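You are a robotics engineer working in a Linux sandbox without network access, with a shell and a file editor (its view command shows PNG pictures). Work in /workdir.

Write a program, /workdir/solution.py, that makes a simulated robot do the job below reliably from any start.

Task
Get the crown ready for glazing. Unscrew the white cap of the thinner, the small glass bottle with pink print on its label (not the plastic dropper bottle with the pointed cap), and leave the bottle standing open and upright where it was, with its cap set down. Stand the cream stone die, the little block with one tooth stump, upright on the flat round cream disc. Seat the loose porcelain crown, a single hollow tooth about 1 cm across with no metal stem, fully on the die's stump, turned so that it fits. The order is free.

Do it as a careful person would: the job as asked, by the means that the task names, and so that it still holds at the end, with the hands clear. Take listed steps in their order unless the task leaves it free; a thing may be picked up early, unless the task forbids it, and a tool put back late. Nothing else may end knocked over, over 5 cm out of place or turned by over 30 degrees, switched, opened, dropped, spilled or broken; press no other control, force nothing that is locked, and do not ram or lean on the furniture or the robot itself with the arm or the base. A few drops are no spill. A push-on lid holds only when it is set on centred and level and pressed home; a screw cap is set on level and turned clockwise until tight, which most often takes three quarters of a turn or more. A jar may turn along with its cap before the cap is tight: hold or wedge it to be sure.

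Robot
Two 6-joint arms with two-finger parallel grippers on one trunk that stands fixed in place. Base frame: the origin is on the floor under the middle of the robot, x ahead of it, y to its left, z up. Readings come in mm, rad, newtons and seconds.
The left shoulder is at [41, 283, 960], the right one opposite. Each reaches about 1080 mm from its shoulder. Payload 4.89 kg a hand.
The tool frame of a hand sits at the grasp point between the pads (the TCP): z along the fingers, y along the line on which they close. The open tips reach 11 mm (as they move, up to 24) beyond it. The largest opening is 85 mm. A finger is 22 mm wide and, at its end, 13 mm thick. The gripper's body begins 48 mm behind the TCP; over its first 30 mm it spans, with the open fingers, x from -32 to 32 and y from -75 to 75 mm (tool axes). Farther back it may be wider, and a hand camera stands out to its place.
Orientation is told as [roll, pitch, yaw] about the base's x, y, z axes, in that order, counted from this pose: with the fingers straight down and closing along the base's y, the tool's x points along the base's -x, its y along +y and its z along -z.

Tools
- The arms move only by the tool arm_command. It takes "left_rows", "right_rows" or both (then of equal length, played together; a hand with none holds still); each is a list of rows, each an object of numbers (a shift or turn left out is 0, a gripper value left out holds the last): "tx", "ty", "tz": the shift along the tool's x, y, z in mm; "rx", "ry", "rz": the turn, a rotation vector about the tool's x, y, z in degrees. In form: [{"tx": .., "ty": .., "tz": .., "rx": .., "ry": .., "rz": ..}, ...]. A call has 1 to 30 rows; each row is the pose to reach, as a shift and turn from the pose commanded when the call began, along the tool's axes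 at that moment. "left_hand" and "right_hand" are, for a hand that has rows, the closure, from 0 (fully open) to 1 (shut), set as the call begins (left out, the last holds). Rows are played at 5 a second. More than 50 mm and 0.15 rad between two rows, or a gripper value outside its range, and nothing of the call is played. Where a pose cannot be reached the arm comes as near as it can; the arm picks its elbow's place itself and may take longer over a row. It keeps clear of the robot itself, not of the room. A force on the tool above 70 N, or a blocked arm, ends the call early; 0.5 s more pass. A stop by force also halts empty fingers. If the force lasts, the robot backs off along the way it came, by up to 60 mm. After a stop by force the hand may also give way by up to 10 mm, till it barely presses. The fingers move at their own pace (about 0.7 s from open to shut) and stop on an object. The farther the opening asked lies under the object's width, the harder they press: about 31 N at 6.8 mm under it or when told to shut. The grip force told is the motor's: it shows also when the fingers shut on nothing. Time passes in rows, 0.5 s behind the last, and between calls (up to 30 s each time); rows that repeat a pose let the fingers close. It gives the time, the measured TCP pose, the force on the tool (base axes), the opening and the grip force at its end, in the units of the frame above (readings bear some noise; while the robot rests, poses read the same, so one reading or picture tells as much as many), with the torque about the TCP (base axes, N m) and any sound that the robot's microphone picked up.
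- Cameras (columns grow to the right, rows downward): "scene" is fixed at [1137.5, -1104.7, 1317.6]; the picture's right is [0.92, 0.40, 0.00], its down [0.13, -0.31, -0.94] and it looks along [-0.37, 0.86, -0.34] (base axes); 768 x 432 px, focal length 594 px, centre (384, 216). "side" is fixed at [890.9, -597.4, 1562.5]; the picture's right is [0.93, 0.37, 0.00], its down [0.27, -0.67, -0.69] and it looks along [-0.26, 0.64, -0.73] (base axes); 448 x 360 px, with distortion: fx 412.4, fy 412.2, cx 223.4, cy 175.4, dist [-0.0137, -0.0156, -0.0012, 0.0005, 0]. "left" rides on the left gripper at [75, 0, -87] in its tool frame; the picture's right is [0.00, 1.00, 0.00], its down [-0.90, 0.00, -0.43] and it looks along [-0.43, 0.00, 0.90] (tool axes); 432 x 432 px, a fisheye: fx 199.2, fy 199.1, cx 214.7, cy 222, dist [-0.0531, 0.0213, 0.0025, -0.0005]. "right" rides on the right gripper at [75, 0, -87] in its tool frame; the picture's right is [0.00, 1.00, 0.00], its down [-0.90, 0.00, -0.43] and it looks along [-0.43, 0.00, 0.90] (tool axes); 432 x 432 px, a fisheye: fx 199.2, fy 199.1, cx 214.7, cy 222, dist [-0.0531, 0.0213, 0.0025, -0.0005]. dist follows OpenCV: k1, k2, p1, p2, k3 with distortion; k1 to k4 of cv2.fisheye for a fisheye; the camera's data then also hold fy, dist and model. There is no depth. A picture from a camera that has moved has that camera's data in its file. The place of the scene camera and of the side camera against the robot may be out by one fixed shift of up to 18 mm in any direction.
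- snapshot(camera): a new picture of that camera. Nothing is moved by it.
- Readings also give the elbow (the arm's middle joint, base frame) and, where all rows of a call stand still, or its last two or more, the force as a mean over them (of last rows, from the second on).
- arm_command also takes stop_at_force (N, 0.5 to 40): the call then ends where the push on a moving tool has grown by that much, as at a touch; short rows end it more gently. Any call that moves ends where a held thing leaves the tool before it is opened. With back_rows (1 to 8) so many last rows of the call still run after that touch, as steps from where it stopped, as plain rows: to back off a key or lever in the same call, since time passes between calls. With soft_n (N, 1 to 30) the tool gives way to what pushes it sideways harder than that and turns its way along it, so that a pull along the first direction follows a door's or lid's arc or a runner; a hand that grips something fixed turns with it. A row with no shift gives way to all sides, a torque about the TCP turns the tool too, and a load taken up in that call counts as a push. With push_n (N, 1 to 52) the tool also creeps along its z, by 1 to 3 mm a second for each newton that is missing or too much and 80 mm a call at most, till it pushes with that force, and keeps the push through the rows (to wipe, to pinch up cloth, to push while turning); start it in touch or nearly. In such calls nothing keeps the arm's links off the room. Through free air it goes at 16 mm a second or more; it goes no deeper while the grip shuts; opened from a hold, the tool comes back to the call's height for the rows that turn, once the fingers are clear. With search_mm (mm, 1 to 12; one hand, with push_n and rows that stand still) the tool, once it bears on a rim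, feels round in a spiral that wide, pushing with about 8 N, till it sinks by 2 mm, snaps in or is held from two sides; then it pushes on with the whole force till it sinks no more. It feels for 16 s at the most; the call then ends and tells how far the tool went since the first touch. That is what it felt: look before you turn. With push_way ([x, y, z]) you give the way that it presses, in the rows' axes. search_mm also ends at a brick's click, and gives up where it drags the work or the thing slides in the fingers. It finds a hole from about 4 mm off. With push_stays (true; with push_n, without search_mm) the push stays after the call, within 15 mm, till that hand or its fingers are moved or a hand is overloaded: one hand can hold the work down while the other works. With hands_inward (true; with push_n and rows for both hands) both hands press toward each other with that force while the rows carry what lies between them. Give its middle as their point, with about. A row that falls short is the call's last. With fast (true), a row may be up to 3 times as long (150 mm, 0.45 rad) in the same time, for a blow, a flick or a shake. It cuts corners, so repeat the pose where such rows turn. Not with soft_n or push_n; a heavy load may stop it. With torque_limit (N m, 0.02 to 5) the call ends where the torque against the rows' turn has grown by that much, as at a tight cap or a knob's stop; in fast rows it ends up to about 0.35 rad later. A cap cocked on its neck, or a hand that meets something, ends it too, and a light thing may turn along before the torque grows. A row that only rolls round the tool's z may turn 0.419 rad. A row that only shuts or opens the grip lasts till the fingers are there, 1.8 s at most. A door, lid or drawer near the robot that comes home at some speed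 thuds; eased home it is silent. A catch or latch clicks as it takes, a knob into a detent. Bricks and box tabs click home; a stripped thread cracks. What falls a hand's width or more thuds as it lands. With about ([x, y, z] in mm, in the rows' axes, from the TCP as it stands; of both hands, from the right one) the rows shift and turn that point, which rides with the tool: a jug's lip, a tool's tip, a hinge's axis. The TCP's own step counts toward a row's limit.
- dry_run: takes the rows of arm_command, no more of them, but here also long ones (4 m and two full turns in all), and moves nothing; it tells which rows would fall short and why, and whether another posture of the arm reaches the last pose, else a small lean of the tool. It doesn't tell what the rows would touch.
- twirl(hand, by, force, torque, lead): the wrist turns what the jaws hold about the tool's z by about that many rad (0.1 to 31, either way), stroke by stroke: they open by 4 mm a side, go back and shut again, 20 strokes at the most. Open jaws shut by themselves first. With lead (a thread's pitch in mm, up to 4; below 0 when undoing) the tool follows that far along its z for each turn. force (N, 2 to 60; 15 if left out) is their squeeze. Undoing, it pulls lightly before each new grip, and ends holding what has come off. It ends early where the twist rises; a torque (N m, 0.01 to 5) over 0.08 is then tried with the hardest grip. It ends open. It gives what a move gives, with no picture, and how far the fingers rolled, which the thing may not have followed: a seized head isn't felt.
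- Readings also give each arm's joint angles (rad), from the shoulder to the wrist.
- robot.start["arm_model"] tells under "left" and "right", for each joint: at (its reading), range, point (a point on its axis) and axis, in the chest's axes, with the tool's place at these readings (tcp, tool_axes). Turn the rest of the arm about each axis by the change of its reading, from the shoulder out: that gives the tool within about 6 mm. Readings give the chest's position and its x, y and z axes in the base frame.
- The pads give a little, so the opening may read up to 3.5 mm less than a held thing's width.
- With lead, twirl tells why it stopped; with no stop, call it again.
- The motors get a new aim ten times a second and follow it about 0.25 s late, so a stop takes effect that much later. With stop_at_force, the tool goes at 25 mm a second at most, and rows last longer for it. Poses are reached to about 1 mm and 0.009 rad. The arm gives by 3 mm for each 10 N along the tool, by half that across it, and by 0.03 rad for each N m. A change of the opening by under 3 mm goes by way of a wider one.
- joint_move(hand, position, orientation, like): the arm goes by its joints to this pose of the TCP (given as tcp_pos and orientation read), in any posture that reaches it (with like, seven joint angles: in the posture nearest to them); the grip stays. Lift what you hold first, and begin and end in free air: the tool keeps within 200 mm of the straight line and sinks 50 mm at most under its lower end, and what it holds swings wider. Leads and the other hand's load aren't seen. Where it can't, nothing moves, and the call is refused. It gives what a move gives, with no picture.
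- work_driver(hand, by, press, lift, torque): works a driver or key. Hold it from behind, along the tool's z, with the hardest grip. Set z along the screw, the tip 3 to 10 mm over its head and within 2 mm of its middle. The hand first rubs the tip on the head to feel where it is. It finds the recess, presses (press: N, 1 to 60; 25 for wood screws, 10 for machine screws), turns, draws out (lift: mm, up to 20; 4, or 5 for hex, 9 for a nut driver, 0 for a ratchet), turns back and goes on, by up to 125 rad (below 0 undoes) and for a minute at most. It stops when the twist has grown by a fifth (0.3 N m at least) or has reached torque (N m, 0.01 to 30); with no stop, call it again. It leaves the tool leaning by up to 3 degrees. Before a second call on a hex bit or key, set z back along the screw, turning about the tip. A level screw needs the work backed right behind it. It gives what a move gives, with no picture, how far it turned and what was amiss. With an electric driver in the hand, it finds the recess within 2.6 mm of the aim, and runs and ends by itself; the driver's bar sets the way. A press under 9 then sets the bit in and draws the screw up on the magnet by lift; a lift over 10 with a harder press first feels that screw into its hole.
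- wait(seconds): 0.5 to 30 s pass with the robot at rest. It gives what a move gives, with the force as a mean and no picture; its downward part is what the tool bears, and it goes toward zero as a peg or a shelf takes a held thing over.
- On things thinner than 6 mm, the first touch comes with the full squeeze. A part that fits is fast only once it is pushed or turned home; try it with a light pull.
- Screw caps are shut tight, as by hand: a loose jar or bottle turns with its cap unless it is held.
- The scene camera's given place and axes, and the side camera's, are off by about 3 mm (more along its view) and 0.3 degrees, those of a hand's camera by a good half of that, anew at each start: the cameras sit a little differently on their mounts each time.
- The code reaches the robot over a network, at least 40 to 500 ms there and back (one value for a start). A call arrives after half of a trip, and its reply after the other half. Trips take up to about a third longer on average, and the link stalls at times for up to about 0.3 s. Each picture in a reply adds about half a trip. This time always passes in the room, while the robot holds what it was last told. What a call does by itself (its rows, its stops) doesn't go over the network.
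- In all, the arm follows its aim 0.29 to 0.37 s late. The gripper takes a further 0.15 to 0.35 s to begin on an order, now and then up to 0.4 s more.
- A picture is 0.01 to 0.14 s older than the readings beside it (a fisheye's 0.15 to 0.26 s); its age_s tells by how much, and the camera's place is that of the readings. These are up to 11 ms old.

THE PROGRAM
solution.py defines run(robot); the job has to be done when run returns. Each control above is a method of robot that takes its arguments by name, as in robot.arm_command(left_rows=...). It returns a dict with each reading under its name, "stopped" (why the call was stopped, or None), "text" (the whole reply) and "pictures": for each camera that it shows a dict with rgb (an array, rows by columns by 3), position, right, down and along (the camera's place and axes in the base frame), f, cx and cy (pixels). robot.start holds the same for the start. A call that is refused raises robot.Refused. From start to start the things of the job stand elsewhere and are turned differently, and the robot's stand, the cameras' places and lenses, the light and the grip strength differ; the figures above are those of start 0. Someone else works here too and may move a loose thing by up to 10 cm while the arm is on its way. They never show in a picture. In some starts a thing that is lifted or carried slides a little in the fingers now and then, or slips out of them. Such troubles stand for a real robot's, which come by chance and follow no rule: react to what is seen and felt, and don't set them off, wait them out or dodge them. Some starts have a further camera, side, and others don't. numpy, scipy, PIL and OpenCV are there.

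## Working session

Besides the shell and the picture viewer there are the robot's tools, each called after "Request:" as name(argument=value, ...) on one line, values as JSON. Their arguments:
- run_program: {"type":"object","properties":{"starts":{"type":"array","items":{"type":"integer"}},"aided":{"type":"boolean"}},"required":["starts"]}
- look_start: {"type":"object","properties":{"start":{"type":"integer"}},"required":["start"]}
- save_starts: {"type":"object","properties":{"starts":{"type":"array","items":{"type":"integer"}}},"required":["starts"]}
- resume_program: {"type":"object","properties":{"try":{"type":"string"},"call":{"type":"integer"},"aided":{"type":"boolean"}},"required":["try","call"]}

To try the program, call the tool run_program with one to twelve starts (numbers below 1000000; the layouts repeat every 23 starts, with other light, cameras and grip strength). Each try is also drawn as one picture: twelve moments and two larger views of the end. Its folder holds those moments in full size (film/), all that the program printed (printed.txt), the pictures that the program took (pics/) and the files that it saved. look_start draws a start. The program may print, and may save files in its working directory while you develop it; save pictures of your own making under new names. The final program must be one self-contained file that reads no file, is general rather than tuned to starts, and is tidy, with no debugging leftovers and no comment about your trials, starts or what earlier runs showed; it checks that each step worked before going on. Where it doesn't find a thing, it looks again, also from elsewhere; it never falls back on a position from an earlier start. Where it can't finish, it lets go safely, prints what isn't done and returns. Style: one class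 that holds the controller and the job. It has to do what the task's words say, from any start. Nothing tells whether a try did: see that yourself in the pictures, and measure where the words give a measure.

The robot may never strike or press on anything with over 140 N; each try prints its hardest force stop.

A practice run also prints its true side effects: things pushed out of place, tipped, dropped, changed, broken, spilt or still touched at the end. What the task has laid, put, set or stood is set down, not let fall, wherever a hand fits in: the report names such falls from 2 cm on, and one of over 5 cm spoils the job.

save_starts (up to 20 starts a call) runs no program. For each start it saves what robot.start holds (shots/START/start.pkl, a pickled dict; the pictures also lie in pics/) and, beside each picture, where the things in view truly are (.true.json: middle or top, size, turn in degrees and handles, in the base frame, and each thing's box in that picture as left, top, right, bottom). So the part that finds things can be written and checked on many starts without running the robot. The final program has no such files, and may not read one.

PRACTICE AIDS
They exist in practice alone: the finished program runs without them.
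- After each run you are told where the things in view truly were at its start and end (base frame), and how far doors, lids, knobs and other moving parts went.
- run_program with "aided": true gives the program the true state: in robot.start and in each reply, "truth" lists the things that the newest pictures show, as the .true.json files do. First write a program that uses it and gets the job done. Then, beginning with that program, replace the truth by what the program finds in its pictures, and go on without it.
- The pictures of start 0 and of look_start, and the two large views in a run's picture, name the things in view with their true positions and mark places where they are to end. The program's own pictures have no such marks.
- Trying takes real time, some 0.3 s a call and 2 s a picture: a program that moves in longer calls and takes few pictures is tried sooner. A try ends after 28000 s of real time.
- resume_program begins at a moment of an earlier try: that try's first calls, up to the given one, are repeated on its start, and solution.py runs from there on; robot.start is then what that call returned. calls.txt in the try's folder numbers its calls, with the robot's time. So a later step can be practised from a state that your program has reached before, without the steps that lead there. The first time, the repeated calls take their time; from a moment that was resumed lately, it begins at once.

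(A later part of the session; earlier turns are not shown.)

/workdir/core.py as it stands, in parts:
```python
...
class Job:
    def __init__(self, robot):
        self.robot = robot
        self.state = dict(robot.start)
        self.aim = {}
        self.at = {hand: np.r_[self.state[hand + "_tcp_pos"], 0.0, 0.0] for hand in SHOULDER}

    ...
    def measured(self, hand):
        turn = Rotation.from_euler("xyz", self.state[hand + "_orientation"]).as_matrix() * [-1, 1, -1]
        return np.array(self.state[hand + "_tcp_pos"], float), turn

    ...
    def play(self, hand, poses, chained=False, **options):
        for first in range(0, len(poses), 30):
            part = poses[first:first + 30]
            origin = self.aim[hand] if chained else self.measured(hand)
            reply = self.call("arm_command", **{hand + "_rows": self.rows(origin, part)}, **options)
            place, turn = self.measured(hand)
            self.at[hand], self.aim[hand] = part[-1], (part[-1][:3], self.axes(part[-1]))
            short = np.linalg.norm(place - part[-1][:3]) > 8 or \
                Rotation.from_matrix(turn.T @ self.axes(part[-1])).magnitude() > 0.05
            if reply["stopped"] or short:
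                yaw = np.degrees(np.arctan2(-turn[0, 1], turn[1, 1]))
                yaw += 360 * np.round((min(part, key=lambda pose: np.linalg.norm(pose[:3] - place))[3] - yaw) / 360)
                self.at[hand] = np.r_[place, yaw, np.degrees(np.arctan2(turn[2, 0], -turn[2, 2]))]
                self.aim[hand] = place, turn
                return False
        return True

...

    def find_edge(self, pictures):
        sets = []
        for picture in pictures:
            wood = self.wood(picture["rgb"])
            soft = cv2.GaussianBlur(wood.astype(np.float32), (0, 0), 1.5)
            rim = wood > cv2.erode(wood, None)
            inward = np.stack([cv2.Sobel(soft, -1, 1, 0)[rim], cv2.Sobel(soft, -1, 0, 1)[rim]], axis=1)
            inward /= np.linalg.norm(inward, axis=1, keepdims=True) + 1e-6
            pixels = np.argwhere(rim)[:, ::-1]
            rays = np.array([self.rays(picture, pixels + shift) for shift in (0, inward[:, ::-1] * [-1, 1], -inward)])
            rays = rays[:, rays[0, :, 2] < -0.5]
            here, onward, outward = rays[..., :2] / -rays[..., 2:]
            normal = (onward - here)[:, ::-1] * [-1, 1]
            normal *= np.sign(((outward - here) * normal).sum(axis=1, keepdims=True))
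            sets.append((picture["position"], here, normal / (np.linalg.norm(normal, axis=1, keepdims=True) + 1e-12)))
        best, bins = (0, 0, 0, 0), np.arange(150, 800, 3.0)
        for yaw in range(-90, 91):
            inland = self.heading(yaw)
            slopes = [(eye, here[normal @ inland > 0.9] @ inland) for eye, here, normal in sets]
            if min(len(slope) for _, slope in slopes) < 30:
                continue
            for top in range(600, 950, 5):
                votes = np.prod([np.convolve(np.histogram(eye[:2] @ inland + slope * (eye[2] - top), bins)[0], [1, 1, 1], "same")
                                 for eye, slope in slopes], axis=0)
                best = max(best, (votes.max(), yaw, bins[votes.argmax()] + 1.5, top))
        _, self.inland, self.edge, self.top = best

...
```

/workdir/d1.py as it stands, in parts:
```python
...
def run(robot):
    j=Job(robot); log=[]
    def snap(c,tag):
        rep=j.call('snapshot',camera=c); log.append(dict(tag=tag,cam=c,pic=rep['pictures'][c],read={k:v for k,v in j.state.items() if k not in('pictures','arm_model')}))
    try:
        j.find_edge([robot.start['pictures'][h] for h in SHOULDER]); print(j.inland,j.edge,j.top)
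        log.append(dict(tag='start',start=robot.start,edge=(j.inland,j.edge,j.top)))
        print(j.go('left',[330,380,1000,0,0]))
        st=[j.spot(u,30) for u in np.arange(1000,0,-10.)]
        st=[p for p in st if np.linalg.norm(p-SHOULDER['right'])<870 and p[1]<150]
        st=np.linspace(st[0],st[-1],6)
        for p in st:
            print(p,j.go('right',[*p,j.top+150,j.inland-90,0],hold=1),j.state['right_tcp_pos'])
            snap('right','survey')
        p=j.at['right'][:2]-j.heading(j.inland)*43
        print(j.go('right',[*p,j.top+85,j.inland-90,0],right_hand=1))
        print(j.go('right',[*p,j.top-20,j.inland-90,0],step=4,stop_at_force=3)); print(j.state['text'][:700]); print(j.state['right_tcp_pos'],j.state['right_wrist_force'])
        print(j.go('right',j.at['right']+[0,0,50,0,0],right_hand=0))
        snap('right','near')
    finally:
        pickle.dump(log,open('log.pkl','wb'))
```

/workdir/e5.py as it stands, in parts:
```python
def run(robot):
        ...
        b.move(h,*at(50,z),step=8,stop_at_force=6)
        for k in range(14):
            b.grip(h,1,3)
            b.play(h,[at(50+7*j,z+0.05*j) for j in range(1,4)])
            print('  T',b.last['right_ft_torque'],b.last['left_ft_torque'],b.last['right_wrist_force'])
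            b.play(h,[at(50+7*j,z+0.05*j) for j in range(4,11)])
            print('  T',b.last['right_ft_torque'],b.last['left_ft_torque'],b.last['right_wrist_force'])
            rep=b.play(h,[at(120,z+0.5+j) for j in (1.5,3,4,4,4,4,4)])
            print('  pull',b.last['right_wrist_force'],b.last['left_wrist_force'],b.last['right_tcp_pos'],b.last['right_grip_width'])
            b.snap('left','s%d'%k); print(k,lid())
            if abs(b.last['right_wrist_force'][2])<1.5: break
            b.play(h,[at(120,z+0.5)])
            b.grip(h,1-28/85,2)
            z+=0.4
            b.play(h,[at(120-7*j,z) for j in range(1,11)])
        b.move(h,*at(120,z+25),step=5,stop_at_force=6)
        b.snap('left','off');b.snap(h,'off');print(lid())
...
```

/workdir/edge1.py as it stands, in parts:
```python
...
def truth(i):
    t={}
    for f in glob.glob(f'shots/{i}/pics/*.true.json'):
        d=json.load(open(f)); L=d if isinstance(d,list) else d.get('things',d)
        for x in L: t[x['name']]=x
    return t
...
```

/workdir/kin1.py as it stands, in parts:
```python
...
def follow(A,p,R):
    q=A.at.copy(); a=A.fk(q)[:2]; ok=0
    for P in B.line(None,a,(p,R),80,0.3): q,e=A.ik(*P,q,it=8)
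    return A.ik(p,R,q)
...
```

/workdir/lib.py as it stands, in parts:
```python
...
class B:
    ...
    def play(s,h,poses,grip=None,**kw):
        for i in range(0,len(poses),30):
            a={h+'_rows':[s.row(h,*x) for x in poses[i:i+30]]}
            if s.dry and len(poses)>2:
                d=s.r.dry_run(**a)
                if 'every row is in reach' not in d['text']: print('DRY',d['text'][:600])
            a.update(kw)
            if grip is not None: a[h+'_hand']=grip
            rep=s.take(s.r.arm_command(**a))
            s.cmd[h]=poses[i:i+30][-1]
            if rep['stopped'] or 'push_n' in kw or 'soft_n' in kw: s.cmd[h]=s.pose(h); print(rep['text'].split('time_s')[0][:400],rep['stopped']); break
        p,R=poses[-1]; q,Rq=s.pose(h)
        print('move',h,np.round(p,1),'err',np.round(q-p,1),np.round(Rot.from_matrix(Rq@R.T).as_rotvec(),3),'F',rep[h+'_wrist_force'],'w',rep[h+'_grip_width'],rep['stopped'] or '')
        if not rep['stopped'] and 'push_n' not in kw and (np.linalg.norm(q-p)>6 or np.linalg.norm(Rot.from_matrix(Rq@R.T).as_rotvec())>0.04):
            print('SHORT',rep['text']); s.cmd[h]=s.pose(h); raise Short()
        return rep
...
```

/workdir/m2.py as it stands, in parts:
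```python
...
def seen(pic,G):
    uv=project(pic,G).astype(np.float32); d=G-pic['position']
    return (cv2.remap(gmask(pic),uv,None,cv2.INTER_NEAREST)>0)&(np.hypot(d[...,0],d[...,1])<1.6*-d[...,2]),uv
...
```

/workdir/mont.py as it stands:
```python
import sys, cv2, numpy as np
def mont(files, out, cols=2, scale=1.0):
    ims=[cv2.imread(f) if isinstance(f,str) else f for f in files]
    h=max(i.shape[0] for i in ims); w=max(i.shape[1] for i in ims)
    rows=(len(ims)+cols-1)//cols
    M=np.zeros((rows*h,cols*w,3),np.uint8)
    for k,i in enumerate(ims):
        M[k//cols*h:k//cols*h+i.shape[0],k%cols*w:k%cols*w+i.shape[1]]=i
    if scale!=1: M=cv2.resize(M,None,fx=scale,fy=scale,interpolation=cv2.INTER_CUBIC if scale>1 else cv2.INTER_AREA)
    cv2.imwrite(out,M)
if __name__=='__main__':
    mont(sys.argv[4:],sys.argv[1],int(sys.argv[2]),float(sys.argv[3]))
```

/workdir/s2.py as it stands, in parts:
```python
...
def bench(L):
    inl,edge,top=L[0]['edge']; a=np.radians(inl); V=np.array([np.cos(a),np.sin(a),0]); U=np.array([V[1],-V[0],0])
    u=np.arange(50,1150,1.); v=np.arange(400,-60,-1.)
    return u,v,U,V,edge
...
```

```bash
cd /workdir; cat > job.py <<'EOF'
"""Get the crown ready for glazing: seat it on the die, stand the die on the disc, open the thinner.

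Lengths are in mm and angles in degrees. A hand's pose is [x, y, z, yaw, tilt]: the fingers point
down, leaning by tilt toward yaw, and close across that direction. A thing's place is [x, y, yaw].
"""
import itertools

import cv2
import numpy as np
from scipy.spatial.transform import Rotation

SHOULDERS = {"left": np.array([60.0, 420.0]), "right": np.array([60.0, -420.0])}
CAMERA = np.array([75.0, 0.0, -87.0])
LEFT_REST = np.array([330.0, 380.0, 1000.0, 0.0, 0.0])
WRIST_BACK = 242.0      # from the TCP to the middle of the wrist
WRIST_REACH = 897.0     # from the shoulder to the wrist, seen from above
TIP = 24.0              # from the TCP to the tips of nearly shut fingers
CRUISE = 63.0           # the TCP's height over the bench: clears low things and stays under the lamp

DIE_OUTLINE = np.array([
    (-20.8, -16), (-10, -15.7), (-5, -16.3), (1, -17.7), (8, -18.2), (16.5, -19), (16.5, -16), (18.5, -15),
    (18.5, -10), (19.5, -4.5), (16.7, -1), (16, 4.5), (14.5, 9), (12.8, 13), (10, 13.3), (7, 17), (2.5, 18.3),
    (-2, 16.3), (-6, 16), (-10, 15), (-13, 15.5), (-13.5, 13), (-17, 9.5), (-18, 5.5), (-21.5, 2.5), (-22, -1),
    (-21, -5.5), (-21.5, -8), (-20, -11)])
STUMP = np.array([-9.0, 3.7])           # in the die's own axes; the crown fits when both have one yaw
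STUMP_FOOT = 18.0
FISSURES = np.array([90, 0, 180, -60, -120])

# radius and height bound a thing; layers are (height, scale) of its rim; level is the height it is
# measured at; blob is (height, a radius it fills, a radius it does not fill) in a view from above.
SHAPES = {
    "crown": dict(radius=5.0, height=10.0, level=7.0, blob=(6, 2, 8), layers=[(0, 0.72), (3, 0.9), (6.5, 1), (9, 0.75)]),
    "die": dict(radius=25.0, height=25.0, level=12.0, blob=(12, 10, 26), layers=[(0, 0.93), (12, 1)]),
    "disc": dict(radius=28.0, height=8.0, level=8.0, blob=(8, 22, 34), layers=[(0, 1), (8, 1)]),
    "bottle": dict(radius=12.5, height=67.0, level=50.0, blob=(66, 6, 16),
                   layers=[(3, 1), (10, 1), (17, 1), (24, 1), (31, 1), (38, 1), (44, 1), (66.5, 0.76)]),
}


class Job:
    def __init__(self, robot):
        self.robot = robot
        self.state = dict(robot.start)
        self.at = {hand: np.r_[self.state[hand + "_tcp_pos"], 0.0, 0.0] for hand in SHOULDERS}
        self.aim = {hand: self.measured(hand) for hand in SHOULDERS}
        self.inland = self.edge = self.top = 0.0    # the bench: yaw and distance of its front edge, height
        self.things = {}
        self.foot = dict.fromkeys(SHAPES, 0.0)
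        self.crown_leads = []
        self.clutter = np.zeros((0, 4))
        self.held = None
        self.surveys = 0
        self.mount_rows = [np.c_[np.diag(1 / np.array([1.5, 1.5, 2.0, 0.003, 0.003, 0.003])), np.zeros(6)]]
        self.mount = np.zeros(6)

    # ------------------------------------------------------------------ geometry

    @staticmethod
    def heading(yaw):
        return np.stack([np.cos(np.radians(yaw)), np.sin(np.radians(yaw))], axis=-1)

    @staticmethod
    def bearing(offset):
        return np.degrees(np.arctan2(offset[1], offset[0]))

    @staticmethod
    def wrap(angle):
        return (angle + 180) % 360 - 180

    def turned(self, points, yaw):
        return points @ self.heading(np.array([yaw, yaw + 90]))

    @staticmethod
    def axes(pose):
        return Rotation.from_euler("ZY", [pose[3], -pose[4]], degrees=True).as_matrix() * [-1, 1, -1]

    def pose(self, place, height, yaw, tilt, beyond=TIP):
        """The pose that puts the point `beyond` the TCP at this place and height over the bench."""
        pose = np.r_[place[:2], self.top + height, yaw, tilt]
        pose[:3] -= beyond * self.axes(pose)[:, 2]
        return pose

    @staticmethod
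    def raised(pose, by):
        return pose + [0, 0, by, 0, 0]

    def spot(self, along, inland):
        """A point given along the bench's front edge and inland from it."""
        return (np.multiply.outer(along, self.heading(self.inland - 90))
                + np.multiply.outer(self.edge + inland, self.heading(self.inland)))

    def along(self, place):
        return place[:2] @ self.heading(self.inland - 90)

    def depth(self, place):
        return place[:2] @ self.heading(self.inland) - self.edge

    # ------------------------------------------------------------------ planning

    def body(self, pose, opening):
        """The hand as balls: centres and radii."""
        tip, half = np.interp(opening, [20, 43, 85], [TIP, 22, 11]), opening / 2
        side = [(x, half + 6.5, tip - back, 7) for x in (-5, 5) for back in (7, 18, 29)]
        side += [(0, half + 15, tip - 44, 13), (0, half / 2 + 36, -38, 15), (0, 54, -58, 21), (0, 48, -85, 24)]
        balls = np.array(side + [(x, -y, z, r) for x, y, z, r in side] + [
            (0, 0, -80, 36), (80, 0, -99, 19), (50, 0, -110, 18), (-43, 0, -106, 24), (0, 0, -140, 48), (0, 0, -200, 48)])
        return pose[:3] + balls[:, :3] @ self.axes(pose).T, balls[:, 3]

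    def reaches(self, hand, pose):
        offset = (pose[:3] - WRIST_BACK * self.axes(pose)[:, 2])[:2] - SHOULDERS[hand]
        return np.linalg.norm(offset) < WRIST_REACH and abs(pose[3] - self.bearing(offset) + 10) < 162

    def room(self, hand, poses, opening=None, apart_from=()):
        """The least gap, up to 12 mm, between the hand with its load and what stands on the bench."""
        opening = self.state[hand + "_grip_width"] if opening is None else opening
        centres, radii = map(np.concatenate, zip(*(self.body(pose, opening) for pose in poses)))
        if hand == "right" and self.held:
            ring = self.heading(np.arange(0, 360, 45)) * (SHAPES.get(self.held, SHAPES["bottle"])["radius"] - 3)
            load = [pose[:3] + TIP * self.axes(pose)[:, 2] + np.r_[point, -3] for pose in poses for point in ring]
            centres, radii = np.r_[centres, load], np.r_[radii, np.full(len(load), 3)]
        known = [(*place[:2], SHAPES[kind]["radius"], self.foot[kind] + SHAPES[kind]["height"] + 3 * (kind == "die"))
                 for kind, place in self.things.items() if kind != self.held and kind not in apart_from]
        gaps = [12.0]
        for posts, floor in ((np.reshape(known, (-1, 4)), -np.inf), (self.clutter, 2.5)):
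            posts = posts[((posts[:, :2] > centres[:, :2].min(0) - 90) & (posts[:, :2] < centres[:, :2].max(0) + 90)).all(1)]
            for centre, radius in zip(centres, radii):
                aside = np.linalg.norm(posts[:, :2] - centre[:2], axis=1) - posts[:, 2]
                gap = np.hypot(aside.clip(0), (centre[2] - self.top - posts[:, 3]).clip(0)).min(initial=99) - radius
                gaps.append(max(gap, floor + gap / 100))
        return min(gaps)

    def stays_low(self, pose):
        """Whether the wrist keeps under the lamp; it may rise only at the bench's edge and by the bottle."""
        wrist = pose[:3] - WRIST_BACK * self.axes(pose)[:, 2]
        by_bottle = "bottle" in self.things and np.linalg.norm(wrist[:2] - self.things["bottle"][:2]) < 125
        return wrist[2] < self.top + CRUISE + WRIST_BACK + 4 or self.depth(wrist) < 45 or by_bottle

    @staticmethod
    def spread(corners, step=40.0):
        """Rows through the corners, slowing at the start and the end of each leg."""
        poses = []
        for a, b in zip(corners, corners[1:]):
            size = max(np.linalg.norm((b - a)[:3]) / step, np.linalg.norm((b - a)[3:]) / 7.5)
            share = np.linspace(0, 1, int(size * 1.25) + 2)[1:]
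            poses += list(a + np.outer(share - np.sin(2 * np.pi * share) / (8 * np.pi), b - a))
        return poses

    def routes(self, start, goal):
        """Ways from start to goal: straight across if that is free, else round by the bench's edge."""
        def lifted(pose, least):
            return np.r_[pose[:2], max(pose[2], least), pose[3:]]

        def gate(pose, like, shift):
            return np.r_[self.spot(self.along(pose) + shift, -30), like[2:]]

        for least in (min(start[2], goal[2]), self.top + CRUISE, self.top + 110):
            first, last = lifted(start, least), lifted(goal, least)
            yield [first, last, goal]
            yield [first, np.r_[first[:2], last[2:]], last, goal]
            yield [first, np.r_[last[:2], first[2:]], last, goal]
        first, last = lifted(start, self.top + CRUISE), lifted(goal, self.top + CRUISE)
        for out, back in itertools.product((0, -130, 130), repeat=2):
            yield [first, gate(first, first, out), gate(last, last, back), last, goal]

    # ------------------------------------------------------------------ motion

    def call(self, name, **arguments):
        reply = getattr(self.robot, name)(**arguments)
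        self.state.update(reply)
        return reply

    def measured(self, hand):
        turn = Rotation.from_euler("xyz", self.state[hand + "_orientation"]).as_matrix() * [-1, 1, -1]
        return np.array(self.state[hand + "_tcp_pos"], float), turn

    def rows(self, origin, poses):
        place, turn = origin
        steps = [np.r_[(pose[:3] - place) @ turn, Rotation.from_matrix(turn.T @ self.axes(pose)).as_rotvec(degrees=True)]
                 for pose in poses]
        return [dict(zip(("tx", "ty", "tz", "rx", "ry", "rz"), step.tolist())) for step in steps]

    def play(self, hand, poses, in_touch=False, **options):
        """Play the poses; False if the arm stopped or fell short. In touch, rows count from the last aim."""
        for first in range(0, len(poses), 30):
            part = poses[first:first + 30]
            origin = self.aim[hand] if in_touch or first else self.measured(hand)
            reply = self.call("arm_command", **{hand + "_rows": self.rows(origin, part)}, **options)
            place, turn = self.measured(hand)
            self.at[hand], self.aim[hand] = part[-1], (part[-1][:3], self.axes(part[-1]))
            if (reply["stopped"] or np.linalg.norm(place - part[-1][:3]) > 12
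                    or Rotation.from_matrix(turn.T @ self.axes(part[-1])).magnitude() > 0.06):
                near = min(part, key=lambda pose: np.linalg.norm(pose[:3] - place))[3]
                yaw = near + self.wrap(self.bearing([turn[1, 1], -turn[0, 1]]) - near)
                self.at[hand] = np.r_[place, yaw, self.bearing([-turn[2, 2], turn[2, 0]])]
                self.aim[hand] = place, turn
                return False
        return True

    def move(self, hand, *corners, step=40.0, **options):
        if not self.play(hand, self.spread([self.at[hand], *corners], step), **options):
            raise RuntimeError(f"the {hand} arm was stopped on its way ({self.state['stopped']})")

    def feel(self, hand, goal, force=3.0, step=1.5):
        """Creep toward the goal; True if something was met."""
        count = int(np.linalg.norm((goal - self.at[hand])[:3]) / step) + 1
        return not self.play(hand, list(np.linspace(self.at[hand], goal, count + 1)[1:]), stop_at_force=force)

    def travel(self, hand, goal):
        """Take the hand to the goal by the freest way that the arm can follow."""
        ways = []
        for corners in self.routes(self.at[hand], goal):
            corners = [b for a, b in zip([self.at[hand]] + corners, corners) if np.abs(b - a).max() > 0.01]
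            if not corners:
                return
            poses = self.spread([self.at[hand], *corners], 20)
            if all(self.stays_low(pose) for pose in poses):
                ways.append((self.room(hand, poses), corners, poses))
        wanted = min(self.room(hand, [self.at[hand]]), self.room(hand, [goal]), 8.0) - 0.5
        for room, corners, poses in sorted(ways, key=lambda way: -min(way[0], wanted))[:6]:
            rows = self.rows(self.measured(hand), poses[::-(len(poses) // 30 + 1)][::-1])
            if room > min(wanted, 2) and "every row is in reach" in self.robot.dry_run(**{hand + "_rows": rows})["text"]:
                return self.move(hand, *corners)
        raise RuntimeError(f"there is no free way for the {hand} hand")

    def settle(self, hand):
        for _ in range(5):
            before = self.measured(hand)[0]
            self.call("wait", seconds=0.5)
            if np.linalg.norm(self.measured(hand)[0] - before) < 0.25:
                break

    def align(self, hand, goal, beyond=TIP):
        """Correct the pose until the point `beyond` the TCP is where it should be."""
        for _ in range(5):
            self.settle(hand)
            place, turn = self.measured(hand)
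            if np.linalg.norm((place + beyond * turn[:, 2] - goal[:3] - beyond * self.axes(goal)[:, 2])[:2]) < 0.2:
                break
            self.play(hand, [goal, goal])

    def grip(self, hand, opening):
        self.call("arm_command", **{hand + "_rows": [{}] * 3, hand + "_hand": 1 - opening / 85})
        return self.state[hand + "_grip_width"]

    # ------------------------------------------------------------------ pictures

    def look(self, hand="right"):
        self.settle(hand)
        picture = dict(self.call("snapshot", camera=hand)["pictures"][hand])
        picture["frame"] = np.array([picture["right"], picture["down"], picture["along"]])
        picture["light"] = picture["rgb"][..., 1:].mean(axis=2).astype(np.float32)
        free = cv2.circle(np.zeros(picture["light"].shape, np.uint8), (216, 216), 205, 1, -1)
        for centre, radius in zip(*self.body(self.at[hand], self.state[hand + "_grip_width"])):
            offset = centre - picture["position"]
            if offset @ picture["along"] > 30:
                size = picture["f"] * (radius + 2) / np.linalg.norm(offset)
                cv2.circle(free, self.pixels(picture, centre).astype(int).tolist(), int(size), 0, -1)
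        picture["free"] = free
        return picture

    @staticmethod
    def pixels(picture, points):
        local = (points - picture["position"]) @ picture["frame"].T
        aside = np.linalg.norm(local[..., :2], axis=-1, keepdims=True) + 1e-9
        angle = np.arctan2(aside, local[..., 2:])
        flat = local[..., :2] / aside * angle * np.polyval([*picture["dist"][::-1], 1], angle ** 2)
        return (flat * [picture["f"], picture["fy"]] + [picture["cx"], picture["cy"]]).astype(np.float32)

    @staticmethod
    def rays(picture, pixels):
        flat = (pixels - [picture["cx"], picture["cy"]]) / [picture["f"], picture["fy"]]
        angle = bent = np.linalg.norm(flat, axis=-1, keepdims=True) + 1e-9
        for _ in range(8):
            angle = bent / np.polyval([*picture["dist"][::-1], 1], angle ** 2)
        local = np.concatenate([flat * np.sin(angle) / bent, np.cos(angle)], axis=-1)
        return local @ np.array([picture["right"], picture["down"], picture["along"]])

    def from_above(self, picture, grid, height, layer="light"):
        """The picture laid on a level grid of places, and where on it the view is free."""
        points = np.dstack([grid, np.full(grid.shape[:2], self.top + height)])
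        pixels, offset = self.pixels(picture, points), points - picture["position"]
        steep = np.linalg.norm(offset[..., :2], axis=-1) < -1.7 * offset[..., 2]
        return (cv2.remap(picture[layer], pixels, None, cv2.INTER_CUBIC).clip(0),
                cv2.remap(picture["free"], pixels, None, cv2.INTER_NEAREST) * steep)

    @staticmethod
    def wood(rgb):
        return cv2.inRange(cv2.cvtColor(cv2.GaussianBlur(rgb, (3, 3), 0), cv2.COLOR_RGB2HSV), (5, 110, 60), (19, 255, 255))

    def find_edge(self, pictures):
        """Fit the line, and roughly the height, of the bench's wooden front edge to two pictures."""
        borders = []
        for picture in pictures:
            wood = self.wood(picture["rgb"])
            soft = cv2.GaussianBlur(wood.astype(np.float32), (0, 0), 1.5)
            rim = wood > cv2.erode(wood, None)
            inward = np.stack([cv2.Sobel(soft, -1, 1, 0)[rim], cv2.Sobel(soft, -1, 0, 1)[rim]], axis=1)
            inward /= np.linalg.norm(inward, axis=1, keepdims=True) + 1e-6
            pixels = np.argwhere(rim)[:, ::-1]
            rays = np.array([self.rays(picture, pixels + shift) for shift in (0, inward[:, ::-1] * [-1, 1], -inward)])
            rays = rays[:, rays[0, :, 2] < -0.5]
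            here, onward, outward = rays[..., :2] / -rays[..., 2:]
            normal = (onward - here)[:, ::-1] * [-1, 1]
            normal *= np.sign(((outward - here) * normal).sum(axis=1, keepdims=True))
            borders.append((picture["position"], here, normal / (np.linalg.norm(normal, axis=1, keepdims=True) + 1e-12)))
        best, bins = (0, 0, 0, 0), np.arange(150, 800, 3.0)
        for yaw in range(-90, 91):
            inland = self.heading(yaw)
            slopes = [(eye, here[normal @ inland > 0.9] @ inland) for eye, here, normal in borders]
            if min(len(slope) for _, slope in slopes) < 30:
                continue
            for top in range(650, 900, 5):
                votes = np.prod([np.convolve(np.histogram(eye[:2] @ inland + slope * (eye[2] - top), bins)[0], [1, 1, 1], "same")
                                 for eye, slope in slopes], axis=0)
                best = max(best, (votes.max(), yaw, bins[votes.argmax()] + 1.5, top))
        _, self.inland, self.edge, self.top = best
        return best[0] > 2000

    def rim(self, kind):
        if kind == "die":
            loop = np.r_[DIE_OUTLINE, DIE_OUTLINE[:1]]
            run = np.r_[0, np.linalg.norm(np.diff(loop, axis=0), axis=1).cumsum()]
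            return np.stack([np.interp(np.linspace(0, run[-1], 72, endpoint=False), run, side) for side in loop.T], axis=1)
        ring = self.heading(np.arange(0, 360, 10))
        power = 3 if kind == "crown" else 2
        return SHAPES[kind]["radius"] * ring / np.linalg.norm(ring, power, axis=1, keepdims=True)

    def marks(self, kind, place, eye):
        """Where a thing's outline and grooves show from the eye: points round its middle, normals, groove flags."""
        shape, floor = SHAPES[kind], self.top + self.foot[kind]
        offset = eye[:2] - place[:2]

        def shown(points, height):
            return offset + (points - offset) * (eye[2] - floor - shape["level"]) / (eye[2] - floor - height)

        rim = self.turned(self.rim(kind), place[2] if kind in ("die", "crown") else self.bearing(offset))
        normals = (np.roll(rim, -1, axis=0) - np.roll(rim, 1, axis=0))[:, ::-1] * [1, -1]
        normals /= np.linalg.norm(normals, axis=1, keepdims=True)
        points = np.array([shown(rim * scale, height) for height, scale in shape["layers"]])
        outward = (points * normals).sum(axis=-1)
        outermost = outward > outward.max(axis=0) - (0.3 if kind == "bottle" else 1e-6)
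        points, normals = points[outermost], np.broadcast_to(normals, points.shape)[outermost]
        edges = len(points)
        if kind == "crown":
            yaws, radii = np.repeat(FISSURES, 5) + place[2], np.tile(np.linspace(1.4, 3.6, 5), 5)
            points = np.r_[points, shown(self.heading(yaws) * radii[:, None], 8.3)]
            normals = np.r_[normals, self.heading(yaws + 90)]
        return points, normals, np.arange(len(points)) >= edges

    def match(self, picture, kind, guess, reach, sweep=180):
        """Fit a thing's shape to one picture near the guess. Gives its place, a score from 0 to 1,
        and by how much that beats every other way of turning it."""
        eye, level = picture["position"], self.foot[kind] + SHAPES[kind]["level"]
        cell = 0.6 * np.linalg.norm(eye - np.r_[guess[:2], self.top + level]) / picture["f"]
        yaws = guess[2] + (np.arange(-sweep, sweep + 1, 6.0) if kind in ("die", "crown") else np.zeros(1))
        models = [self.marks(kind, np.r_[guess[:2], yaw], eye) for yaw in yaws]
        span = int(reach / cell) + 1
        half = int(max(np.abs(model[0]).max() for model in models) / cell) + span + 12
        line = np.arange(-half, half + 1) * cell
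        light, free = self.from_above(picture, guess[:2] + np.dstack(np.meshgrid(line, line, indexing="ij")), level)
        light = np.log(light + 15)
        light = (cv2.GaussianBlur(light, (0, 0), 0.8) - cv2.GaussianBlur(light, (0, 0), 8)) * free

        def strength(inner, middle, outer, groove):
            return np.where(groove, 2 * (inner + outer - 2 * middle), np.maximum(inner - outer, 0.7 * (outer - inner)))

        windows = np.lib.stride_tricks.sliding_window_view(light, (2 * span + 1,) * 2)
        scores = np.array([
            np.tanh(strength(*(windows[tuple(np.round(points / cell + out * normals).astype(int).T + half - span)]
                               for out in (-2.5, 0, 2.5)), groove[:, None, None]) / 0.3).mean(axis=0)
            for points, normals, groove in models])
        turn, row, column = np.unravel_index(scores.argmax(), scores.shape)
        place, swell = np.r_[guess[:2] + (np.array([row, column]) - span) * cell, yaws[turn]], 0.0
        steps = np.arange(-5, 5.1, 0.5)
        for _ in range(4):
            points, normals, groove = self.marks(kind, place, eye)
            centres = (points + place[:2] - guess[:2] + normals * swell * ~groove[:, None]) / cell + half
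            probes = [centres[:, None] + normals[:, None] * (steps + side * (1.5 + groove[:, None]))[..., None] for side in (-1, 0, 1)]
            profile = strength(*(cv2.remap(light, probe[..., ::-1].astype(np.float32), None, cv2.INTER_LINEAR)
                                 for probe in probes), groove[:, None]).clip(1e-6)
            best = (profile * np.exp(-steps ** 2 / 18)).argmax(axis=1)
            peak = profile[np.arange(len(best)), best]
            crest = (profile - 0.6 * peak[:, None]).clip(0) * (np.abs(steps - steps[best, None]) <= 3)
            miss = crest @ steps / crest.sum(axis=1)
            weight = np.tanh(peak / 0.2) / np.hypot(1, miss / 1.2)
            slopes = np.c_[normals, np.radians(points[:, 0] * normals[:, 1] - points[:, 1] * normals[:, 0]), ~groove]
            change = np.linalg.lstsq(np.r_[slopes * weight[:, None], np.diag([0.01, 0.01, 0.01, 0.7])],
                                     np.r_[miss * cell * weight, 0, 0, 0, -0.7 * swell], rcond=None)[0]
            place, swell = place + change[:3], swell + change[3]
        rivals = scores[np.abs(self.wrap(yaws - yaws[turn])) > 30]
        return place, scores.max(), scores.max() - rivals.max(initial=0)

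    def lever(self, picture, kind, place):
        """How a measured place shifts with each of the six errors of the camera's mount."""
        ray = np.r_[place[:2], self.top + self.foot[kind] + SHAPES[kind]["level"]] - picture["position"]
        moves = np.r_[picture["frame"], np.cross(picture["frame"], ray)].T
        return moves[:2] - np.outer(ray[:2] / ray[2], moves[2])

    def combine(self, kind, sightings, noise):
        """Merge the sightings of one thing, and learn the camera's mount from how they differ.
        Gives None if they do not agree."""
        places = np.array([place for _, place in sightings])
        table = np.array([np.c_[self.lever(picture, kind, place), -place[:2]] for picture, place in sightings])
        rows = self.mount_rows + [(table - table.mean(axis=0)).reshape(-1, 7) / noise]
        stack = np.concatenate(rows)
        mount = np.linalg.lstsq(stack[:, :6], stack[:, 6], rcond=None)[0]
        points = places[:, :2] + table[..., :6] @ mount
        turns = self.wrap(places[:, 2] - places[0, 2]) * (kind in ("die", "crown"))
        if np.linalg.norm(points - points.mean(axis=0), axis=1).max() > 4 * noise or np.ptp(turns) > 14:
            return None
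        self.mount_rows, self.mount = rows, mount
        return np.r_[points.mean(axis=0), self.wrap(places[0, 2] + turns.mean())]

    @staticmethod
    def kernel(radius, hole=-1.0):
        line = np.arange(-int(radius), int(radius) + 1)
        distance = np.hypot(line, line[:, None])
        return ((distance <= radius) & (distance > hole)).astype(np.uint8)

    def blobs(self, pictures, kind, count):
        """Places where several pictures show something bright of this thing's size, best first."""
        height, inner, outer = SHAPES[kind]["blob"]
        cell = 1.0 if kind == "crown" else 2.0
        stations = [self.along(picture["position"]) for picture in pictures]
        grid = self.spot(*np.meshgrid(np.arange(min(stations) - 150, max(stations) + 150, cell), np.arange(-70, 330, cell)))
        total, views = 0, 0.5
        for picture in pictures:
            light, free = self.from_above(picture, grid, self.foot[kind] + height)
            light = cv2.GaussianBlur(np.log(light + 15), (0, 0), 1)
            rise = light - cv2.morphologyEx(light, cv2.MORPH_OPEN, self.kernel(outer / cell))
            score = cv2.erode(rise, self.kernel(inner / cell))
            if kind == "crown":     # a shade tab looks alike, but has a stem beside it
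                score -= cv2.dilate(rise, self.kernel(21, 12))
            free = cv2.erode(free.astype(np.uint8), self.kernel(outer / cell))
            total, views = total + free * cv2.dilate(np.tanh(score / 0.8), self.kernel(3 / cell)), views + free
        score, found = cv2.GaussianBlur(total / views, (0, 0), 1.5), []
        for _ in range(count):
            best = grid.reshape(-1, 2)[score.argmax()]
            found.append(np.r_[best, 0.0])
            score[np.linalg.norm(grid - best, axis=-1) < 1.5 * outer] = -1
        return found

    def pinkness(self, picture, place):
        """The share of pink in what the picture shows of a bottle's label at this place."""
        across = self.heading(self.bearing(place[:2] - picture["position"][:2]) + 90)
        points = np.array([[np.r_[place[:2] + side * across, self.top + height] for side in range(-9, 10, 2)]
                           for height in range(10, 52, 2)])
        red, green, blue = cv2.remap(picture["rgb"], self.pixels(picture, points), None, cv2.INTER_LINEAR).T + 5.0
        tint = np.log(red / green) - np.percentile(np.log(red / green), 20)
        return np.mean((tint > 0.15) & (blue > 0.85 * green))

    def recognise(self, pictures, kind):
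        """The place of the blob that fits the thing's shape best, or None."""
        best_score, best = 0.68, None
        for guess in self.blobs(pictures, kind, 8):
            near = sorted(pictures, key=lambda picture: np.linalg.norm(picture["position"][:2] - guess[:2]))[:4]
            fits = sorted(((picture, *self.match(picture, kind, guess, 9)) for picture in near), key=lambda fit: -fit[2])[:2]
            places = [place[:2] + self.lever(picture, kind, place) @ self.mount for picture, place, _, _ in fits]
            score = (fits[0][2] + fits[1][2]) / 2
            pink = kind != "bottle" or max(self.pinkness(picture, place) for picture, place, _, _ in fits) > 0.04
            if score > best_score and pink and np.linalg.norm(places[0] - places[1]) < 10:
                best_score, best = score, np.r_[np.mean(places, axis=0), max(fits, key=lambda fit: fit[3])[1][2]]
        return best

    def map_clutter(self, pictures):
        """Bound the height of all else: a point is empty if some picture shows bare bench through it."""
        grid = self.spot(*np.meshgrid(np.arange(-100, 1300, 10.0), np.arange(15, 450, 10.0)))
        heights = np.full(grid.shape[:2], 160.0)
        for height in (100, 70, 45, 28, 14, 3):
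            for picture in pictures:
                rgb, free = self.from_above(picture, grid, height, "rgb")
                bright, dim = rgb.max(axis=2), rgb.min(axis=2)
                bare = (free > 0) & (bright < 2 * np.median(bright[free > 0])) & (bright - dim < 0.3 * bright + 6)
                heights[bare] = np.minimum(heights[bare], height)
        for kind, place in self.things.items():
            heights[np.linalg.norm(grid - place[:2], axis=-1) < SHAPES[kind]["radius"] + 20] = 0
        self.clutter = np.dstack([grid, np.full_like(heights, 6), heights])[heights > 3]

    # ------------------------------------------------------------------ finding things

    def stations(self):
        """Poses over the bench's edge from which the right hand's camera overlooks the work, from right to left."""
        inland, height = [(30, 150), (-20, 130), (0, 190)][self.surveys % 3]
        span = [along for along in range(0, 1200, 10)
                if np.linalg.norm(self.spot(along, inland) - SHOULDERS["right"]) < 865 and self.spot(along, inland)[1] < 170]
        poses = []
        for index, along in enumerate(np.linspace(span[-1] + CAMERA[0], span[0] - CAMERA[0], 8 + self.surveys % 2)):
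            side = 1 if index < 3 else -1
            poses.append(np.r_[self.spot(along - side * CAMERA[0], inland), self.top + height, self.inland + 90 * side, 0])
        return poses

    def touch_bench(self, pictures):
        """Measure the bench's height with the finger tips, at a free stretch of its wooden edge."""
        here = self.along(self.at["right"])
        grid = self.spot(*np.meshgrid(here + np.arange(-40, 341, 4.0), [-13.0]))
        wood = np.max([self.from_above(dict(picture, wood=self.wood(picture["rgb"])), grid, 0, "wood")[0][0] > 127
                       for picture in pictures[-3:]], axis=0)
        place = grid[0, 10 + np.convolve(wood, np.ones(21), "valid").argmax()]
        self.move("right", self.pose(place, 60, self.at["right"][3], 0), right_hand=1)
        if not self.feel("right", self.pose(place, -50, self.at["right"][3], 0), step=4):
            raise RuntimeError("the bench was not felt where it was seen")
        self.top = self.state["right_tcp_pos"][2] - TIP
        self.move("right", self.raised(self.at["right"], CRUISE), right_hand=0)

    def survey(self, kinds):
        """Overlook the bench and note where these things are."""
        stations, pictures = self.stations(), []
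        if self.surveys:
            self.travel("right", stations[0])
        for station in stations:
            self.move("right", station)
            pictures.append(self.look())
        if not self.surveys:
            self.touch_bench(pictures)
        self.surveys += 1
        for kind in kinds:
            if kind == "crown":
                self.crown_leads = self.blobs(pictures, kind, 3)
                place = self.crown_leads[0]
            else:
                place = self.recognise(pictures, kind)
            self.things.pop(kind, None)
            if place is not None:
                self.things[kind] = place
        self.map_clutter(pictures)

    def viewpoints(self, kind, place):
        """Close poses that look down on a thing from all sides: the three best spread first, then spares."""
        tips = max(32, self.foot[kind] + SHAPES[kind]["height"] + 12)
        styles = {"crown": [(28, 10)], "die": [(18, 2)], "bottle": [(15, 28)]}.get(kind, [(10, 10)]) + [(28, 22), (30, 35)]
        options = []
        for yaw in range(-135, 196, 15):
            for rank, (tilt, slant) in enumerate(styles):
                pose = np.r_[0, 0, 0, yaw, tilt]
                centres, radii = self.body(pose, self.state["right_grip_width"])
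                eye = self.axes(pose) @ CAMERA
                pose[2] = self.top + tips + 4 * bool(self.held) - (centres[:, 2] - radii).min()
                back = (pose[2] + eye[2] - self.top - self.foot[kind] - SHAPES[kind]["level"]) * np.tan(np.radians(slant))
                pose[:2] = place[:2] - back * self.heading(yaw) - eye[:2]
                room = self.room("right", [pose])
                if self.reaches("right", pose) and self.stays_low(pose) and room > 2.6:
                    options.append((pose, 0.2 * rank + (12 - room) / 12))
                    break
        if len(options) < 3:
            raise RuntimeError(f"the {kind} cannot be looked at closely")
        best = min(itertools.combinations(options, 3), key=lambda three: (
            np.linalg.norm(sum(self.heading(pose[3]) for pose, _ in three)) + sum(cost for _, cost in three)
            + (three[2][0][3] - three[0][0][3]) / 150))
        poses = [pose for pose, _ in best]
        if abs(poses[2][3] - self.at["right"][3]) < abs(poses[0][3] - self.at["right"][3]):
            poses.reverse()
        for _ in range(3):
            poses.append(max(options, key=lambda option: min(abs(option[0][3] - pose[3]) for pose in poses) - 40 * option[1])[0])
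        return poses

    def inspect(self, kind, guess):
        """Measure a thing from close by; None if it is not at the guess, or does not keep still."""
        sightings, misses = [], 0
        for pose in self.viewpoints(kind, guess):
            self.travel("right", pose)
            picture = self.look()
            place, score, lead = self.match(picture, kind, guess, 14)
            if score < 0.55 or lead < 0.05:
                misses += 1 if score > 0.45 else 2
                if misses >= 4:
                    break
                continue
            sightings.append((picture, place))
            for three in itertools.combinations(sightings[:-1], 2):
                found = self.combine(kind, [*three, sightings[-1]], 0.2 if kind in ("die", "crown") else 0.5)
                if found is not None:
                    return found
        return None

    def locate(self, kind):
        """Measure a thing where it was last seen; if it is not there, overlook the bench again."""
        for attempt in range(4):
            guesses = self.crown_leads if kind == "crown" and attempt > 1 else [self.things.get(kind)]
            for guess in guesses:
                place = None if guess is None else self.inspect(kind, guess)
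                if place is not None:
                    self.things[kind] = place
                    return place
            if attempt < 3:
                self.survey(self.loose())
        raise RuntimeError(f"the {kind} was not found")

    def loose(self):
        return [kind for kind in SHAPES if kind != self.held and not self.foot[kind]]

    def prepare(self):
        if not self.find_edge([self.robot.start["pictures"][hand] for hand in SHOULDERS]):
            raise RuntimeError("the bench's edge was not found")
        self.move("left", LEFT_REST)
        self.survey(self.loose())
EOF
cat > dev.py <<'EOF'


import pickle
class Dev(Job):
    def __init__(s,robot):
        super().__init__(robot); s.log=[]; s.truth={}; s.tag=''
        for t in robot.start.get('truth',[]): s.truth[t['name']]=t
    def call(s,name,**a):
        r=super().call(name,**a)
        for t in r.get('truth',[]) or []: s.truth[t['name']]=t
        return r
    def look(s,hand='right'):
        p=super().look(hand)
        s.log.append(dict(tag=s.tag,cam=hand,pic={k:v for k,v in p.items() if k!='light'},at=s.at[hand].copy(),bench=(s.inland,s.edge,s.top),truth=dict(s.truth),t=s.state['time_s'],w=s.state[hand+'_grip_width']))
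        return p
    def tr(s,k):
        t=s.truth.get({'crown':'porcelain crown','die':'stone die','disc':'flat firing disc','bottle':'thinner bottle','lid':'lid'}[k])
        return None if t is None else np.r_[t['centre'],t.get('yaw',0),t.get('tilt',0)]
    def inspect(s,kind,guess):
        s.tag=kind; s.quiet=False; r=super().inspect(kind,guess); s.quiet=True
        print('inspect',kind,None if r is None else r.round(2),'true',s.tr(kind),'mount',(s.mount*[1,1,1,1e3,1e3,1e3]).round(1),'t',s.state['time_s']); return r
    quiet=True
    def match(s,p,kind,*a,**k):
        r=super().match(p,kind,*a,**k)
        if not s.quiet: print('  m',kind,int(s.at['right'][3]),r[0].round(1),round(r[1],2),round(r[2],2))
        return r
    def survey(s,kinds):
        s.tag='survey'; super().survey(kinds)
        print('survey',{k:(v[:2]-s.tr(k)[:2]).round().tolist() if s.tr(k) is not None else v.round().tolist() for k,v in s.things.items()},'t',s.state['time_s'])
    def save(s): pickle.dump(s.log,open('log.pkl','wb'))
EOF
cat > d2.py <<'EOF'

def run(robot):
    j=Dev(robot)
    try:
        j.prepare()
        for k in ('die','crown','bottle'): j.locate(k)
    except RuntimeError as e: print('FAIL',e)
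    finally: j.save()
EOF
cat > off1.py <<'EOF'
# offline helper: rebuild a Job round logged pictures
import pickle,numpy as np,cv2,time,sys
from job import *
from mont import mont
np.set_printoptions(precision=2,suppress=True,linewidth=170)
class FR:
    def __init__(s,n): s.start=pickle.load(open(f'shots/{n%23}/start.pkl','rb'))
def relook(j,pic,at,w):
    j.at['right']=at; j.state['right_grip_width']=w; j.settle=lambda h:None
    j.call=lambda *a,**k:{'pictures':{'right':pic}}
    return j.look()
NM={'crown':'porcelain crown','die':'stone die','disc':'flat firing disc','bottle':'thinner bottle'}
if __name__=='__main__':
    ims=[]
    for n in (0,1,2,4,6,9,12,13,19,22,27,33):
        L=pickle.load(open(f'runs/010_start{n}/log.pkl','rb')); j=Job(FR(n)); j.inland,j.edge,_=L[0]['edge']; j.top=760
        T={t['name']:t for l in L[1:] for t in l['read']['truth']}
        pics=[relook(j,l['pic'],np.r_[l['read']['right_tcp_pos'],-45,0],85) for l in L[1:7]]
        t0=time.time(); s=str(n)
        for k in SHAPES:
            p=j.blobs(pics,k,3)[0] if k=='crown' else j.recognise(pics,k)
            if p is not None: j.things[k]=p
            s+=f" {k} {None if p is None else (p-[*T[NM[k]]['centre'][:2],T[NM[k]]['yaw']]).round()[:3 if k=='die' else 2]}"
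        print(s,[round(j.pinkness(p,j.things['bottle']),2) for p in pics[:4]],round(time.time()-t0,1))
        j.map_clutter(pics)
        im=np.zeros((230,700,3),np.uint8)
        for x,y,r,h in j.clutter:
            u=j.along(np.array([x,y])); v=j.depth(np.array([x,y])); cv2.circle(im,(int(u+100)//2,228-int(v)//2),2,{14:(255,0,0),28:(255,255,0),45:(0,255,0),70:(0,255,255),100:(0,128,255),160:(0,0,255)}[int(h)],-1)
        for k,p in j.things.items(): cv2.circle(im,(int(j.along(p)+100)//2,228-int(j.depth(p))//2),int(SHAPES[k]['radius']/2),(255,255,255),1)
        ims.append(im)
    mont(ims[:8],'v/a.png',2)
    p=pics[2]; im=p['rgb'][...,::-1].copy(); im[p['free']==0]//=2; im[p['free']==0]+=np.uint8([60,0,0]); cv2.imwrite('v/b.png',im)
EOF
python off1.py
```

```text
0 crown [-59. 201.] die [-4. -0. -0.] disc [1. 2.] bottle [1. 3.] [np.float64(0.07), np.float64(0.22), np.float64(0.2), np.float64(0.0)] 5.0
1 crown [1. 2.] die [-1. -1. -0.] disc [-2.  1.] bottle [-2.  3.] [np.float64(0.25), np.float64(0.19), np.float64(0.0), np.float64(0.04)] 5.4
2 crown [1. 5.] die [-1.  4.  1.] disc [-1.  1.] bottle [0. 4.] [np.float64(0.26), np.float64(0.25), np.float64(0.18), np.float64(0.0)] 4.7
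4 crown [-63. 200.] die [0. 2. 1.] disc [0. 1.] bottle [0. 2.] [np.float64(0.07), np.float64(0.3), np.float64(0.22), np.float64(0.0)] 5.0
6 crown [0. 1.] die [-3.  1. -0.] disc [-2.  0.] bottle [-1.  2.] [np.float64(0.06), np.float64(0.23), np.float64(0.16), np.float64(0.0)] 5.3
9 crown [1. 1.] die [-4. -1. -1.] disc [-2. -1.] bottle [-2.  2.] [np.float64(0.1), np.float64(0.24), np.float64(0.14), np.float64(0.04)] 6.0
12 crown [-1.  0.] die [-2.  0.  1.] disc [-2.  0.] bottle [-3. -0.] [np.float64(0.02), np.float64(0.27), np.float64(0.22), np.float64(0.0)] 5.4
13 crown [-1. -0.] die [-2. -1. -1.] disc [-2. -0.] bottle [-1. -1.] [np.float64(0.03), np.float64(0.24), np.float64(0.14), np.float64(0.0)] 5.3
19 crown [2. 3.] die [0. 4. 1.] disc [0. 3.] bottle [-0.  2.] [np.float64(0.19), np.float64(0.25), np.float64(0.22), np.float64(0.04)] 5.1
22 crown [ 1. -0.] die [-1. -1. -0.] disc [-1.  0.] bottle [-2. -1.] [np.float64(0.29), np.float64(0.34), np.float64(0.26), np.float64(0.0)] 4.7
27 crown [ 2. -1.] die [2. 0. 1.] disc [ 0. -1.] bottle [ 1. -3.] [np.float64(0.03), np.float64(0.31), np.float64(0.27), np.float64(0.0)] 4.8
33 crown [1. 2.] die [ 0.  1. -1.] disc [-1. -1.] bottle [0. 1.] [np.float64(0.28), np.float64(0.33), np.float64(0.2), np.float64(0.22)] 4.9
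```

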